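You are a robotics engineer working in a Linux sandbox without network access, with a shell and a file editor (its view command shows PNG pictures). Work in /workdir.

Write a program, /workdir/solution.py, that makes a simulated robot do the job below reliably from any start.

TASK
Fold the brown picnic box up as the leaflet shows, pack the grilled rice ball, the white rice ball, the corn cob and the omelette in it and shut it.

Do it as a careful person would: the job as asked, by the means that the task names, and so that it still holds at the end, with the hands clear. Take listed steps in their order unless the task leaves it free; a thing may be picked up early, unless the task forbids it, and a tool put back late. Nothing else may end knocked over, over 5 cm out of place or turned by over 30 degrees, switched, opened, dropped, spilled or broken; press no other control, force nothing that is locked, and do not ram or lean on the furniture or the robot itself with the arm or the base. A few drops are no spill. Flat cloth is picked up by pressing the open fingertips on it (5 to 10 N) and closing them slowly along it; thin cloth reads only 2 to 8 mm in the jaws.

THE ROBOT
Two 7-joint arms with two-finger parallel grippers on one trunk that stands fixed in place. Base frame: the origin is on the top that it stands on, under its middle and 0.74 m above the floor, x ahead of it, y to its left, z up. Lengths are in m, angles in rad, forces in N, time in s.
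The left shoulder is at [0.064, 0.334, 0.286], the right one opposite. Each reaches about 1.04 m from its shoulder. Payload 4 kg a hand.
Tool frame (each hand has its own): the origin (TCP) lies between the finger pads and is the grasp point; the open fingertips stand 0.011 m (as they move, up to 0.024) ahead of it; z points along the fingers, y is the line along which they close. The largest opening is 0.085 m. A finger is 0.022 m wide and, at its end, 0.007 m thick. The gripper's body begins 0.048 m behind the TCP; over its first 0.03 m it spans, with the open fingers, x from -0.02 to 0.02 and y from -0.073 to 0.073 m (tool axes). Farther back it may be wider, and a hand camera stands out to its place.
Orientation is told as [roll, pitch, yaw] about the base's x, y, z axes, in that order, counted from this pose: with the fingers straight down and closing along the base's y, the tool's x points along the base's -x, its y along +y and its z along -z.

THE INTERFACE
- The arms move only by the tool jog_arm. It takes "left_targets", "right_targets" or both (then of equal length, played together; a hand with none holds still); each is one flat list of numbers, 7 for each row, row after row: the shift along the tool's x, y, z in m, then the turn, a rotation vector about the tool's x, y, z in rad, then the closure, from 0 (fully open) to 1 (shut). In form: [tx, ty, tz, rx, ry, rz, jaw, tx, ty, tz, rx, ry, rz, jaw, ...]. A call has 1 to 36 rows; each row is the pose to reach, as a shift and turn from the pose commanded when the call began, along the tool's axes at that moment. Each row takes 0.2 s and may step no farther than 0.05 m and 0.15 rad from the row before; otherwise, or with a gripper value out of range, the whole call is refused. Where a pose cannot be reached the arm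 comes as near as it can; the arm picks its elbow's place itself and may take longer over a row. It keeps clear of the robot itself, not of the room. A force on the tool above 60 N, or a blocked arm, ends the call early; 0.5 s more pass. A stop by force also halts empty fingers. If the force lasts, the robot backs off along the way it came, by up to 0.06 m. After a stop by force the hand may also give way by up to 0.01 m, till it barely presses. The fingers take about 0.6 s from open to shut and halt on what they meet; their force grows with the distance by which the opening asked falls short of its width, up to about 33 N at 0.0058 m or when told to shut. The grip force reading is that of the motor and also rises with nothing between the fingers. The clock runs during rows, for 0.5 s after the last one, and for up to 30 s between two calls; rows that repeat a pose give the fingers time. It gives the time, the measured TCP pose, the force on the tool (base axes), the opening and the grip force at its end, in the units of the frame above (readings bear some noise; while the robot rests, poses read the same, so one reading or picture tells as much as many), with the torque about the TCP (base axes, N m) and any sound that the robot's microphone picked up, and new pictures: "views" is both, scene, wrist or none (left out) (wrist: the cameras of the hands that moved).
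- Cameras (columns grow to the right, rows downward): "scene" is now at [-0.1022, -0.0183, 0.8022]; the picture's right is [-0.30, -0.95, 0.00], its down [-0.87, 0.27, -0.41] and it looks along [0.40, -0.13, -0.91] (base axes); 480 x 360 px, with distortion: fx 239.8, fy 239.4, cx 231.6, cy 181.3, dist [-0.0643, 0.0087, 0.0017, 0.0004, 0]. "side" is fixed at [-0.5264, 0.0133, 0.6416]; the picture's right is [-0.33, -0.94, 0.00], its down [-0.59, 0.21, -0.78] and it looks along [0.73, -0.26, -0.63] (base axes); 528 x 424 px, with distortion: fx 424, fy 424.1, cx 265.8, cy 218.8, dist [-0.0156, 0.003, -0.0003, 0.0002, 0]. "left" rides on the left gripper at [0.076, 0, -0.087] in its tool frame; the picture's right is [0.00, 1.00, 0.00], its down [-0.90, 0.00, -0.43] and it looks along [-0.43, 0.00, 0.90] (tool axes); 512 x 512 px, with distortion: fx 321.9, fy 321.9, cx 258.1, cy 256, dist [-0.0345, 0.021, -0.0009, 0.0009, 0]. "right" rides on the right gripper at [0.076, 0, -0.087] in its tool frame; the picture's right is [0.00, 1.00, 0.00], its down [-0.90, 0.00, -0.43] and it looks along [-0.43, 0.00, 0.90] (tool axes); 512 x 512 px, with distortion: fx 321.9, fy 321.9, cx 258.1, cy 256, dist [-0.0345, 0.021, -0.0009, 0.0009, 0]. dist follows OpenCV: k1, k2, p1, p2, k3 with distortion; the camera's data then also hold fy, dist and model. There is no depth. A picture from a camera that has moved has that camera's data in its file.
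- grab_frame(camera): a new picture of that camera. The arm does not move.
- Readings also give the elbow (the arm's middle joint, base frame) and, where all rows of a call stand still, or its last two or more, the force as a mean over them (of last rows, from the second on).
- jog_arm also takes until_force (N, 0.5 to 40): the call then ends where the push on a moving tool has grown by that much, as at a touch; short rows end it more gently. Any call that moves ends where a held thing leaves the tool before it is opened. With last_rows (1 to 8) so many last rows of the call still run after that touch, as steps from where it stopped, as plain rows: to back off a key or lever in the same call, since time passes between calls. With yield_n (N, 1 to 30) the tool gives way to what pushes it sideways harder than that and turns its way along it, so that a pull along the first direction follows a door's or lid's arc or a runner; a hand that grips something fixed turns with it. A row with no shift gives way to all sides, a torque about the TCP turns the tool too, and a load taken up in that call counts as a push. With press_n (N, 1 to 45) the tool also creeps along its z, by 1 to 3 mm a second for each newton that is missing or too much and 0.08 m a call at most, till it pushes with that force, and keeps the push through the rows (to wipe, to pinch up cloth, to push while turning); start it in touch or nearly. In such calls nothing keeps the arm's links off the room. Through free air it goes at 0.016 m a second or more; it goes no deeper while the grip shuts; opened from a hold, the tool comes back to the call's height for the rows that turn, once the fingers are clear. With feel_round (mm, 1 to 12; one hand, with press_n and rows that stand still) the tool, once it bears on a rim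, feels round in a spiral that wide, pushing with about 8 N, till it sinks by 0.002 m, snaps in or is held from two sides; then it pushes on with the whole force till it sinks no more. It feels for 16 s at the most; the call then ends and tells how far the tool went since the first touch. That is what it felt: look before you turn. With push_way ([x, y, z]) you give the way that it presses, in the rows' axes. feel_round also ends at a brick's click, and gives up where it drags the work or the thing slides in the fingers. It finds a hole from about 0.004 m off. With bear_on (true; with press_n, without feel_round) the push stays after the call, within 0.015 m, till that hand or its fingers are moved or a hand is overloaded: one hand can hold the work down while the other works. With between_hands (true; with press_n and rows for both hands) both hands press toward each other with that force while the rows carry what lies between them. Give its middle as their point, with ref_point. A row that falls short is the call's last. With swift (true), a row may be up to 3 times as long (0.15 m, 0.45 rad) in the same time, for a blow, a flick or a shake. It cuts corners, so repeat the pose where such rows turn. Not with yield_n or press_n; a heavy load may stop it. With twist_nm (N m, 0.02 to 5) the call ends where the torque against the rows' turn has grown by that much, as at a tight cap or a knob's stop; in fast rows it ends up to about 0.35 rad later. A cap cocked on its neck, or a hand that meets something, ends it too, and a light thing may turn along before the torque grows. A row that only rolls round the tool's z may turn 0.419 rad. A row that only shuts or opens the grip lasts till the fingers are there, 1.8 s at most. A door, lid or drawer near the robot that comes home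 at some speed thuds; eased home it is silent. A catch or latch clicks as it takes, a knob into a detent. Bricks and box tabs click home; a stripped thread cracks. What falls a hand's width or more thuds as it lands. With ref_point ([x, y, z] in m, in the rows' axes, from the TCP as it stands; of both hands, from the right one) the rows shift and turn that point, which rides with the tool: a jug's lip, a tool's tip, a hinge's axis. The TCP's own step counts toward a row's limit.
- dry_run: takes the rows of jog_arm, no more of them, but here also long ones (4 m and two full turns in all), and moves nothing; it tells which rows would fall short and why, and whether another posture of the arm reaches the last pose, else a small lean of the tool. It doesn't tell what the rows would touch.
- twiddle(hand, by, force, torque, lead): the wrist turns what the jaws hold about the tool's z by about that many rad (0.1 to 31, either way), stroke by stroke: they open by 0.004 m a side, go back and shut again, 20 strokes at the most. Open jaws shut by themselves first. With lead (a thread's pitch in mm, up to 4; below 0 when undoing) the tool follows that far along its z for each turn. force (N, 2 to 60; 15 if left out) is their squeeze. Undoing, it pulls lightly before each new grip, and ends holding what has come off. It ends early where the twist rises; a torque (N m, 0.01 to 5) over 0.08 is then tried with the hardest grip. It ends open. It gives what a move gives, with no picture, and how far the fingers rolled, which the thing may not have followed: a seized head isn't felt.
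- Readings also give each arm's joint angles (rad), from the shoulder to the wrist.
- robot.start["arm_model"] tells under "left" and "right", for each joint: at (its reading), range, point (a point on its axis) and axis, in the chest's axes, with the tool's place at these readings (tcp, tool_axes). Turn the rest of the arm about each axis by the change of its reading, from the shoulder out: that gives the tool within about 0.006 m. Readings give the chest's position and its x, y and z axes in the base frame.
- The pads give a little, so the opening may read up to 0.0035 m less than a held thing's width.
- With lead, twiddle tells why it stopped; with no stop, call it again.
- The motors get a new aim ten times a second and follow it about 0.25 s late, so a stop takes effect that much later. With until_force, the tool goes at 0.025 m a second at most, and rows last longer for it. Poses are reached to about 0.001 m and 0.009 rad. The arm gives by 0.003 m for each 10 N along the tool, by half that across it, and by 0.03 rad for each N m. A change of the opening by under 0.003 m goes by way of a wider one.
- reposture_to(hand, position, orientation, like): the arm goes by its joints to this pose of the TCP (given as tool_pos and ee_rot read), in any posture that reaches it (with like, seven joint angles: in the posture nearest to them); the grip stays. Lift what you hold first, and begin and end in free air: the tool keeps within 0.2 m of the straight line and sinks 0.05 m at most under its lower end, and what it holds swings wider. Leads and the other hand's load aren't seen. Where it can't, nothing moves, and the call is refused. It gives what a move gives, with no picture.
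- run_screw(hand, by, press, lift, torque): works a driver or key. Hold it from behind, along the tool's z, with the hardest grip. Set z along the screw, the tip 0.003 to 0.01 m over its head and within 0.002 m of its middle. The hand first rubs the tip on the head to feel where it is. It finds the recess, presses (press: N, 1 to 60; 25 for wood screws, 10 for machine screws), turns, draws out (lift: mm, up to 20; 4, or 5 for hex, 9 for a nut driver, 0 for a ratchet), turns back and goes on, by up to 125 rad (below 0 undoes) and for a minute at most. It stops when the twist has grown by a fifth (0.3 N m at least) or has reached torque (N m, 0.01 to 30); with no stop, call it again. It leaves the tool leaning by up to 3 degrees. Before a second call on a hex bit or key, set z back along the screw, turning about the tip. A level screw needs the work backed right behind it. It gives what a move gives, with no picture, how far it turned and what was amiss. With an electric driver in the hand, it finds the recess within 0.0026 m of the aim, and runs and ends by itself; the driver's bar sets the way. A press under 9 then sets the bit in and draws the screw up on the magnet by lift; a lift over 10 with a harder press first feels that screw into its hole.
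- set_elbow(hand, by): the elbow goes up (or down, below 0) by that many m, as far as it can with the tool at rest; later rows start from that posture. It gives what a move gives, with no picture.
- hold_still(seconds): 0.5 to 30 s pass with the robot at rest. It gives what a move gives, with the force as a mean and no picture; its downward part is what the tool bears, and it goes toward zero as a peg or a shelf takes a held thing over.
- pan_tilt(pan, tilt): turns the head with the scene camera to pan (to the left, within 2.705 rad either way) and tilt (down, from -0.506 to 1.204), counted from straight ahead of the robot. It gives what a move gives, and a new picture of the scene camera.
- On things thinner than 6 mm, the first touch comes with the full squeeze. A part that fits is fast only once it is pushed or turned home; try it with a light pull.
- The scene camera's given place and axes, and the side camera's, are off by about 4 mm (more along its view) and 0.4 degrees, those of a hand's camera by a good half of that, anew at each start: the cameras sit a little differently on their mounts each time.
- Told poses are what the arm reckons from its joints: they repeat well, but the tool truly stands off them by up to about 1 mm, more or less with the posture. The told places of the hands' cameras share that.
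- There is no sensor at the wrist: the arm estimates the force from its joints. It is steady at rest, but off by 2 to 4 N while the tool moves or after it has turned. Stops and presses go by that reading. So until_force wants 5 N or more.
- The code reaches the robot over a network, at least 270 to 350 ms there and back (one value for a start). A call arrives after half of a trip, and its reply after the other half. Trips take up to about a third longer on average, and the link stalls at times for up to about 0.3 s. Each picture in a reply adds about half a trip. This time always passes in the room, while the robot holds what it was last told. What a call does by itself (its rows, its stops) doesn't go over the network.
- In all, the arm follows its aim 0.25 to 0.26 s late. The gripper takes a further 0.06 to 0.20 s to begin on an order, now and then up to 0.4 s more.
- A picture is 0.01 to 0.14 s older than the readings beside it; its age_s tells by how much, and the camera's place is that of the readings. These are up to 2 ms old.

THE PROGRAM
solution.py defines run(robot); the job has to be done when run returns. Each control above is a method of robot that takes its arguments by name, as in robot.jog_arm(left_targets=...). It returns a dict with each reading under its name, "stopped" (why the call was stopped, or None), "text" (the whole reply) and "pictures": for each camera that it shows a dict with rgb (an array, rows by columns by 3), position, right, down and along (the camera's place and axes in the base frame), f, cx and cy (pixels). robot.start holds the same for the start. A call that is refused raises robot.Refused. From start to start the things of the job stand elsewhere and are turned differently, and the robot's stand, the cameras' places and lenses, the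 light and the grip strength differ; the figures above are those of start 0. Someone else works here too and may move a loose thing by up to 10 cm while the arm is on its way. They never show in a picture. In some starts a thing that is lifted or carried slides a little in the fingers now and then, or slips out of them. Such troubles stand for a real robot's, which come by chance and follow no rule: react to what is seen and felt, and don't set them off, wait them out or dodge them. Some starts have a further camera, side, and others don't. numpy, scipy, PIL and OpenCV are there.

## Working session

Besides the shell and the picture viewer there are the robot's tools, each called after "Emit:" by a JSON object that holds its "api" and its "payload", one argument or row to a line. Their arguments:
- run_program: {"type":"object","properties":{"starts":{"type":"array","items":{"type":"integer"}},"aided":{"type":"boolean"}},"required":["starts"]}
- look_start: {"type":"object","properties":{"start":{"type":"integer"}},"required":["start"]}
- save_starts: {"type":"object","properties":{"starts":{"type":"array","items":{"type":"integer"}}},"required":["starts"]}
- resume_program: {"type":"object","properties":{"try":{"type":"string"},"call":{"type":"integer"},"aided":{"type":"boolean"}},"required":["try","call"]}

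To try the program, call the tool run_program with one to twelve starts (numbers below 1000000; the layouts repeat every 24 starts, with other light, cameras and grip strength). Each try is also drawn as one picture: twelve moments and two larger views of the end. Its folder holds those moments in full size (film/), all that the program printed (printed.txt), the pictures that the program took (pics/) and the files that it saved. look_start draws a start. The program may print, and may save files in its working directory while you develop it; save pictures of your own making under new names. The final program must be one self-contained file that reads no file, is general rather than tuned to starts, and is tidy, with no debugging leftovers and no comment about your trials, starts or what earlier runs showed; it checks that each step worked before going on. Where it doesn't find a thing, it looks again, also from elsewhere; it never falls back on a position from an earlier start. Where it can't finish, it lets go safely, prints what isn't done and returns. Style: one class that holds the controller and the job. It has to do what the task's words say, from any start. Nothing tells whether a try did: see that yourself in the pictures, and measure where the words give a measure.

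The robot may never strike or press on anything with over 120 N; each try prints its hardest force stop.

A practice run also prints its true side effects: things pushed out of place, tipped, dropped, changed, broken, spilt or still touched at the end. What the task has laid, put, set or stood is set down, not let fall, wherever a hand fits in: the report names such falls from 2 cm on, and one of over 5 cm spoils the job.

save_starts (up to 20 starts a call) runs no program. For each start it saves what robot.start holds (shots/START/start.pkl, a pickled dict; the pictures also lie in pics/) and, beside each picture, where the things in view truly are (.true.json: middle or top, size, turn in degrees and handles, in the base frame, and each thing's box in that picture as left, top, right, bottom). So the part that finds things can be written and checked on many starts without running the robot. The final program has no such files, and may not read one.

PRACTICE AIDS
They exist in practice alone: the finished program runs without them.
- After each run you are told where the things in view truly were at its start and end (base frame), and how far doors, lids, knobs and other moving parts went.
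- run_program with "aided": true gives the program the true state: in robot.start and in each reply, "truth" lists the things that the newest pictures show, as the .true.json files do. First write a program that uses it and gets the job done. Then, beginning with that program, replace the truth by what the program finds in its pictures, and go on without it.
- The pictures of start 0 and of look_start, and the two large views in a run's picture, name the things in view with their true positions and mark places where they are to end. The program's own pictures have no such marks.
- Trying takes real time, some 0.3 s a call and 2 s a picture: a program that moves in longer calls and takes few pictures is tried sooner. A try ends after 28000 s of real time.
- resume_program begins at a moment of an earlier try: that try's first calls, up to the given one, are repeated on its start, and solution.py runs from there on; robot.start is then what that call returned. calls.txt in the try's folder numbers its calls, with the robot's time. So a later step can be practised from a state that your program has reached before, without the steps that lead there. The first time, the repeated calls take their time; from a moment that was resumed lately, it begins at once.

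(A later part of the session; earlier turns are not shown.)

```bash
cd /workdir; wc -l src/*.py
```

```text
   346 src/a_head.py
   322 src/b_sight.py
   324 src/b_strokes.py
   460 src/c_ctrl.py
   237 src/d_look.py
   135 src/dev.py
   422 src/e_job.py
  2246 total
```

```bash
cd /workdir; cat src/e_job.py
```

```text
    # ---------------------------------------------------------------- choosing the next step

    def fold_plan(self, how, box):
        """The best way to follow a recipe with the box in this place, or None."""
        if self.box_room(box[:2, 3], yaw_of(box), how.swept) < MARGIN:
            return None
        works, plans = self.moves(how.works, box), []
        spots = placed(np.linalg.inv(self.table) @ box, [hold.poses[-1][:3, 3] for hold in how.holds])
        borne = np.flatnonzero((np.abs(spots[:, :2]) < TABLE_HALF - 0.03).all(1))
        for hand in HANDS:
            own = [move for move in works if move.hand == hand]
            sample = [how.holds[i] for i in self.random.permutation(borne)[:500]]
            holds = own and self.moves(sample, box, [OTHER[hand]])
            if holds:
                plans.append(self.pair(own, holds, box[:3, :3] @ how.along, how.joined))
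        return min(filter(None, plans), key=lambda plan: plan.cost, default=None)

    def carry_bulges(self, start, goal, blocks):
        """The bulges, with their costs, that make the way between two frames short, clear and safely over the table."""
        bulges = np.linspace(-.6, .6, 25)
        ways = np.array([bulging(start, goal, bulge, 30) for bulge in bulges])
        gaps = self.hand_gap(np.insert(ways, 3, 0, axis=2)[:, :, None] + CARRIED, blocks)
        edges = (TABLE_HALF - np.abs(placed(np.linalg.inv(self.table), ways)[..., :2])).min(-1)
        lengths = np.linalg.norm(np.diff(ways, axis=1), axis=2).sum(1)
        costs = lengths * (1.5 + 2 * (crowding(gaps) + crowding(edges - .04)).mean(1)) - 0.6
        return [(bulges[i], max(costs[i], 0)) for i in np.argsort(costs)[[0, 2, 5]]]

    def pack_plan(self, name, box):
        """The best way to take a food to a free corner of the box in this place, or None."""
        food, foods = self.foods[name], self.other_foods(name, box)
        by_board = block_gap(np.append(food.frame[:3, 3], .05)[None], [(self.board, BOARD)]) < 0
        height = max(by_board * BOARD[2] + 0.002 - food.frame[2, 3], 0.004)
        others = foods + panel_blocks(box, self.angles, list(PANELS)[1:])
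        blocks = self.surroundings(False) + others
        slots = [box @ pose(slot) for slot in SLOTS if block_gap(np.append(placed(box, slot), .029)[None], foods) > 0]
        goals = np.array([slot @ flat_pose(0, 0, yaw) for slot in slots for yaw in range(0, 360, 30)])
        bulges = [self.carry_bulges(food.frame, slot, blocks) for slot in slots]
        best = None
        for lean, hand in itertools.product(LEANS, HANDS if slots else ()):
            grips, choices, bound = food_grips(food, lean, height), [], best.cost - 0.3 if best else np.inf
            for grip in itertools.compress(grips, self.within_reach(hand, food.frame @ [grip.poses[1] for grip in grips])):
                taking = block_gap(hand_spheres(food.frame @ grip.poses[1], grip.openings[1]), others)
                if taking > 0 and grip.penalty < bound:
                    leaving = block_gap(hand_spheres(goals @ grip.poses[2], grip.openings[2] + FOOD_RELEASE), others)
                    costs = grip.penalty + 60 * (max(.012 - taking, 0) + np.maximum(.008 - leaving, 0))
                    free = np.flatnonzero((leaving > 0) & (costs < bound))
                    choices += [(grip._replace(penalty=costs[i] + cost), food.frame, goals[i], bulge)
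                                for i in free[self.within_reach(hand, goals[free] @ grip.poses[2])]
                                for bulge, cost in bulges[i // 12] if costs[i] + cost < bound]
            choices.sort(key=lambda choice: choice[0].penalty + self.random.random())
            strokes = self.clear_between_poses([packing(*choice) for choice in choices[:50]], blocks)
            for move in self.moves(strokes, np.eye(4), [hand], with_board=False)[:1]:
                if not best or move.cost < best.cost:
                    best = Plan(move.cost, move, None)
        return best

    def clear_between_poses(self, strokes, blocks):
        """The packing strokes that keep the hand clear of the blocks all the way while it carries the food."""
        covers = (hand_spheres(s.poses[3:-3], s.openings[3]) for s in strokes)
        return [s for s, cover in zip(strokes, covers)
                if self.hand_gap(np.linspace(cover[:-1], cover[1:], 4), blocks).min() > .014]

    def plans(self, recipes, box):
        """The plans for those of the steps that can be done with the box in this place; foods go in their order."""
        plans = {}
        for name, how in recipes.items():
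            plan = self.fold_plan(how, box) if how else self.pack_plan(name, box)
            if plan:
                plans[name] = plan
            elif name in FOODS:
                break
        return plans

    def choose(self, names):
        """The next of these steps and its plan; the box is first shifted if that makes them easier."""
        recipes = {name: None if name in FOODS else recipe(name, self.angles) for name in names}
        self.chart_table()
        plans = self.plans(recipes, self.box)
        for shifts in range(4):
            if plans and plans[next_step(plans)].cost < EASY_COST + shifts:
                break
            way = self.way_to_better_place(recipes, worth(plans))
            if way is None:
                break
            self.shift_box(way)
            plans = self.plans(recipes, self.box)
        if not plans:
            raise Trouble("the hands cannot get at the " + " or the ".join(names))
        return next_step(plans), plans[next_step(plans)]

    # ---------------------------------------------------------------- shifting the box

    def ways_for_box(self):
        """Chains of places (x, y, yaw) along which the box can slide, with their costs; cheap ones tend to come first.

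        A fingertip can draw the flat blank along, but cannot turn it.
        """
        here, points = place_of(self.box), card_points([self.angles])
        middle = (36, 36, 45)
        places = here + (np.stack(np.indices((73, 73, 90)), -1) - middle) * LATTICE
        on_table = (np.abs((places[:, :, 0, :2] - self.table[:2, 3]) @ self.table[:2, :2]) < TABLE_HALF).all(-1)
        on_table[0], on_table[:, 0] = False, False

        def room_for(local):
            room = np.full(places.shape[:3], -1.0)
            room[on_table] = np.stack([self.box_room(places[on_table, 0, :2], yaw, local)
                                       for yaw in places[0, 0, :, 2]], -1)
            return room

        room = room_for(np.concatenate([points, FLOOR_FEET]))
        steps = np.linalg.norm((places - here) / LATTICE, axis=-1)
        # Flat card passes under the robot's feet, but is better kept from them; the floor must not end under one.
        tolls = LATTICE[0] * np.where(room_for(points[::2] + EZ) > 0, 1.0, 2.0)
        tolls[room < np.minimum(room[middle] - 0.003 + 0.002 * steps, BOX_MARGIN)] = np.inf
        if not self.walls():
            tolls[:, :, np.arange(90) != middle[2]] = np.inf
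        costs, before = cheapest_ways(tolls, middle)
        floor = np.concatenate([along_outline(PANELS["floor"].outline * share, .04) for share in (1, .4)])
        goals = np.flatnonzero(np.isfinite(costs) & (room_for(floor + EZ).ravel() > 0) & (costs > 0))
        for goal in goals[np.argsort((costs[goals] + 0.05) ** 2 * self.random.random(len(goals)))]:
            cells = [goal]
            while before[cells[-1]] >= 0:
                cells.append(before[cells[-1]])
            way = places.reshape(-1, 3)[cells[::-1]]
            way[:, 2] = np.unwrap(way[:, 2], period=360)
            yield costs[goal], np.concatenate([way[:-1:2], way[-1:]])

    def way_to_better_place(self, recipes, present_worth):
        """The places along which to shift the box so that the steps become easier, or None."""
        found = []
        for count, (cost, way) in enumerate(itertools.islice(self.ways_for_box(), 4000)):
            if count > 40 and len(found) >= 8 or count > (150 if present_worth else 500) and (found or present_worth):
                break
            gain = worth(self.plans(recipes, flat_pose(*way[-1]))) - present_worth - 0.3
            if gain > 0 and self.can_shift(way):
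                found.append((gain - cost, way))
        return max(found, key=lambda item: item[0])[1] if found else None

    def walls(self):
        """The walls by which the box can be held."""
        return [name for name in SIDES + ("front",) if name not in self.pending]

    def shifting_move(self, way):
        """A move that takes the box as far along the way as one grip can, and the rest of the way."""
        grips = [grip for wall in self.walls() for grip in wall_grips(wall, self.angles)]
        grips = grips or clear_of_card(press_strokes([(0, .015, 0)]), [self.angles])
        box = flat_pose(*way[0])
        shifts = [np.linalg.inv(box) @ flat_pose(*place) for place in way[1:None if self.walls() else 5]]
        while shifts:
            moves = self.moves([carrying(grip, shifts) for grip in grips], box)
            if moves:
                return moves[0], way[len(shifts):]
            shifts = shifts[:len(shifts) * 2 // 3]
        return None, way

    def can_shift(self, way):
        move, rest = self.shifting_move(way)
        return move is not None and (len(rest) == 1 or self.can_shift(rest))

    def shift_box(self, way):
        """Slide the box along the way, by a wall or, while it is flat, under a fingertip."""
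        while len(way) > 1 and not apart(self.box, flat_pose(*way[0]), (.04, .04, 5)):
            move, way = self.shifting_move(np.concatenate([[place_near(self.box, way[0])], way[1:]]))
            if move is None:
                return
            planned = self.box
            self.reach(move)
            self.take_hold(move, DRAG_FORCE)
            pressed = self.aim[move.hand] @ np.linalg.inv(move.stroke.poses[1])
            self.play(move, first=2 + bool(self.walls()), last=-2, shift=pressed)
            self.set_opening(move.hand, move.stroke.openings[-1])
            self.play(move, first=-1)
            self.box, self.holder = flat_pose(*way[0]) @ np.linalg.inv(planned) @ self.box, None
            self.measure_box(FIRM if self.walls() else LOOSE, guesses=[self.box, planned])

    # ---------------------------------------------------------------- the steps

    def box_shift(self):
        """Measure by how much the box stands off the place for which the moves were planned."""
        planned = self.box
        self.measure_box(FIRM)
        if apart(planned, self.box, (.008, .008, 3)):
            raise Amiss("the box is not where it was")
        return self.box @ np.linalg.inv(planned)

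    def take_hold(self, hold, force):
        """Pinch a wall of the box or press on its card with this force; returns the box's shift from its planned place."""
        hand, contact = hold.hand, hold.stroke.poses[1]
        self.holder = hand
        if hold.stroke.openings[0]:
            self.ease_to(hand, contact)
            self.set_opening(hand, 0)
        else:
            self.touch_down(hand, contact, force)
        return self.box_shift()

    def crease(self, plan, shift):
        """Fold a panel right over and keep it pressed there till the crease has set."""
        self.play(plan.work, last=16, shift=shift)
        self.press_down(plan.work.hand, CREASE_FORCE)
        self.reading = self.robot.hold_still(seconds=DWELL)
        self.play(plan.work, first=16, shift=shift)

    def turn_ear(self, plan, shift):
        self.play(plan.work, shift=shift)

    def roll_front(self, plan, shift):
        self.play(plan.work, last=-2, shift=shift)
        self.reading = self.robot.hold_still(seconds=DWELL)
        self.play(plan.work, first=-2, shift=shift)

    def pinch(self, move, key, shift):
        """Play one leg of a stroke that has springy card between the fingers; returns the width between them."""
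        try:
            self.play(move, key, key + 1, shift)
        except Trouble as trouble:
            # When the card gives way between the fingers, the robot takes that for a lost grip.
            if "left the tool" not in str(trouble):
                raise
            self.play(move, key, key + 1, shift)
        return self.reading[move.hand + "_gripper_width"]

    def tuck_front(self, plan, shift):
        work = plan.work
        self.play(work, last=5, shift=shift)
        caught = any(self.pinch(work, key, shift) > .036 and self.reading[work.hand + "_grip_force"] > 18
                     for key in range(5, 9))
        if caught or all(self.pinch(work, key, shift) > .015 for key in (9, 9, 8, 9, 9)):
            self.set_opening(work.hand, MAX_OPENING)
            raise Trouble("the inner wall is caught across the fingers")
        self.pinch(work, 10, shift)
        self.play(work, first=11, last=-1, shift=shift)
        self.press_down(work.hand, TAB_FORCE)
        self.play(work, first=-1, shift=shift)

    def raise_back(self, plan, shift):
        self.play(plan.work, last=10, shift=shift)
        self.reading = self.robot.hold_still(seconds=DWELL)
        self.play(plan.work, first=10, last=-2, shift=shift)
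        self.set_opening(plan.work.hand, plan.work.stroke.openings[-1])
        self.play(plan.work, first=-1, shift=shift)

    def shut_lid(self, plan, shift):
        work, hold = plan.work, plan.hold
        self.play(work, last=10, shift=shift)
        self.set_opening(hold.hand, 0)
        self.holder = work.hand
        self.travel({hold.hand: hold.joints[0]})
        self.play(hold, last=2, shift=shift)
        self.holder = hold.hand
        self.play(work, first=10, last=14, shift=shift)
        self.jog(work.hand, [shift @ work.stroke.poses[14]], rows=5, partner=[shift @ hold.stroke.poses[2]])
        self.jog(work.hand, [shift @ work.stroke.poses[15]], rows=5, partner=[shift @ hold.stroke.poses[3]])
        self.play(work, first=16, shift=shift)
        self.reading = self.robot.hold_still(seconds=2 * DWELL)

    def lift(self, hand):
        """Ease the hand off what it presses on, and raise it clear."""
        rise = max(HOVER + .04 - self.aim[hand][2, 3], .05)
        self.jog(hand, [pose(EZ * height) @ self.aim[hand] for height in (0.012, rise)], rows=3)

    def fold(self, name, plan):
        """Fold a panel as planned and see that it stays."""
        action = {"inner": self.roll_front, "front": self.tuck_front, "back": self.raise_back, "lid": self.shut_lid,
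                  **dict.fromkeys(EARS, self.turn_ear)}.get(name, self.crease)
        if name == "lid":
            self.reach(plan.work)
            shift = self.box_shift()
        else:
            self.reach(plan.hold, plan.work)
            shift = self.take_hold(plan.hold, HOLD_FORCE)
        self.tried, self.clicks = name, 0
        action(plan, shift)
        self.set_opening(self.holder, plan.hold.stroke.openings[0])
        self.lift(self.holder)
        self.holder = None
        self.measure_box(LOOSE)
        if name in self.pending:
            raise Amiss(f"the {name} has not stayed folded")

    def pack(self, name, plan):
        """Take a food from where it lies and set it down in the box."""
        move, food = plan.work, self.foods[name]
        hand, planned, (poses, openings, _, _) = move.hand, food.frame, move.stroke
        self.reach(move)
        for height in (0.035, 0):
            if not self.note_food(name, [food], self.look(planned[None, :3, 3], [hand]), planned, (.11, .11)):
                raise Trouble(f"the {name} is not to be seen where it was")
            if apart(planned, self.foods[name].frame, (.006, .006, 12)):
                raise Amiss(f"the {name} is not where it was")
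            shift = self.foods[name].frame @ np.linalg.inv(planned)
            self.ease_to(hand, pose(EZ * height) @ shift @ poses[1])
        self.play(move, first=2, last=3, shift=shift)
        self.check_grip(name, move)
        try:
            self.play(move, first=3, last=4, shift=shift)
            self.play(move, first=4, last=-3)
            self.check_grip(name, move)
            self.ease_to(hand, pose(EZ * 0.014) @ poses[-3])
        except Trouble:
            self.put_back(name, move)
            raise
        self.jog(hand, poses[-3:-2], rows=3, until_force=TOUCH_FORCE)
        self.set_opening(hand, openings[-1])
        self.play(move, first=-1)
        self.measure_box(FIRM)
        goal = poses[-3] @ np.linalg.inv(poses[1]) @ planned
        if not (self.note_food(name, [food], self.look(goal[None, :3, 3], [hand]), goal, (.03, .03)) and self.in_box(name)):
            self.lost[name] = goal
            raise Trouble(f"the {name} is not to be seen in the box")
        self.count_as_packed(name)

    def in_box(self, name):
        food = self.foods[name]
        rim = placed(np.linalg.inv(self.box) @ food.frame, np.insert(food.outline, 2, 0, axis=1))
        return np.all(np.abs(rim[:, :2] - [0, .002]) < ROOM_HALF)

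    def count_as_packed(self, name):
        food = self.foods.pop(name)
        self.packed[name] = food._replace(frame=np.linalg.inv(self.box) @ food.frame)
        self.pending = [other for other in self.pending if other != name]

    def tidy(self, name):
        """Move a food that has slipped into the box to a corner, if it is not in one and the fingers can get at it."""
        astray = np.linalg.norm(placed(self.box, SLOTS) - self.foods[name].frame[:3, 3], axis=1).min() > 0.01
        plan = astray and self.pack_plan(name, self.box)
        if plan:
            self.pack(name, plan)
        else:
            self.count_as_packed(name)

    def lay_flat(self, name):
        """Tip a food that has come to rest on its edge over to the side where there is room."""
        food, strokes = self.foods[name], []
        blocks = self.other_foods(name, self.box) + panel_blocks(self.box, self.angles, list(PANELS)[1:])
        for way in (EY, -EY):
            landing = placed(food.frame, way * (.015 + food.height / 2) + EZ * .02)
            room = min(self.hand_gap(np.append(landing, .01)[None], self.surroundings(False) + blocks),
                       (TABLE_HALF - np.abs(placed(np.linalg.inv(self.table), landing)[:2])).min() - .04)
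            strokes += [s for s in topple_strokes(food, way, 4 * crowding(room))
                        if block_gap(hand_spheres(food.frame @ s.poses, 0)[:, PADS:], blocks).min() > 0]
        moves = self.moves(strokes, food.frame, with_board=False)
        if not moves:
            raise Trouble(f"the hands cannot get at the {name}")
        self.reach(moves[0])
        self.lost[name] = food.frame
        self.touch_down(moves[0].hand, moves[0].stroke.poses[1], TOUCH_FORCE)
        self.play(moves[0], first=2, shift=self.aim[moves[0].hand] @ np.linalg.inv(moves[0].stroke.poses[1]))
        self.hunt_food(name, [food.frame[:3, 3]] * 2, [])
        if self.stands_on_edge(name):
            raise Amiss(f"the {name} still stands on its edge")

    def stands_on_edge(self, name):
        return self.foods[name].height > FORMS[name][0].height

    def gripping(self, move):
        return self.reading[move.hand + "_gripper_width"] > move.stroke.openings[2] + 0.0008

    def check_grip(self, name, move):
        if not self.gripping(move):
            raise Trouble(f"the {name} is not in the fingers")

    def put_back(self, name, move):
        """Carry a food back along its way and set it down where it was taken, or note where it was lost."""
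        self.reading = self.robot.hold_still(seconds=1)
        if self.gripping(move):
            way = move.stroke.poses[3:-3]
            nearest = np.linalg.norm(way[:, :2, 3] - self.tool(move.hand)[:2, 3], axis=1).argmin()
            self.jog(move.hand, way[nearest::-1], rows=3)
            self.jog(move.hand, move.stroke.poses[1:2], rows=3, until_force=TOUCH_FORCE)
        else:
            self.lost[name] = flat_pose(*place_of(self.tool(move.hand)))

    def free_hands(self):
        """Let go with both hands and raise them, the holding one last."""
        for hand in sorted(HANDS, key=lambda hand: hand == self.holder):
            self.jog(hand, [pose(EZ * 0.002) @ self.tool(hand)], rows=3)
            if self.tool(hand)[2, 3] < 0.3:
                self.set_opening(hand, min(self.opening[hand] + 0.016, MAX_OPENING))
                self.lift(hand)
        self.holder = None

    def withdraw(self):
        for hand in sorted(HANDS, key=lambda hand: -self.tool(hand)[2, 3]):
            with contextlib.suppress(Trouble):
                self.travel({hand: self.rest_posture(hand)})

    def stage(self):
        return next(stage for stage in STAGES if self.pending[0] in stage)

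    def do_step(self):
        names = [name for name in self.stage() if name in self.pending]
        if names[0] in FOODS and self.stands_on_edge(names[0]):
            self.lay_flat(names[0])
        elif names[0] in FOODS and self.in_box(names[0]):
            self.tidy(names[0])
        else:
            name, plan = self.choose(names)
            (self.pack if name in FOODS else self.fold)(name, plan)
        self.spent.clear()

    def do_job(self):
        setbacks, sure = Counter(), False
        while self.pending:
            stage = self.stage()
            try:
                (self.do_step if sure else self.survey)()
                sure = True
            except (Trouble, self.robot.Refused) as trouble:
                self.free_hands()
                setbacks[stage] += 1
                sure = isinstance(trouble, Amiss)
                if setbacks[stage] > MAX_SETBACKS + len(stage):
                    print(f"Stopped: {trouble}. Not done: {', '.join(self.pending)}.")
                    break
                print(f"Trying again: {trouble}.")
        if self.box is not None:
            self.withdraw()


def run(robot):
    PicnicPacker(robot).do_job()
```

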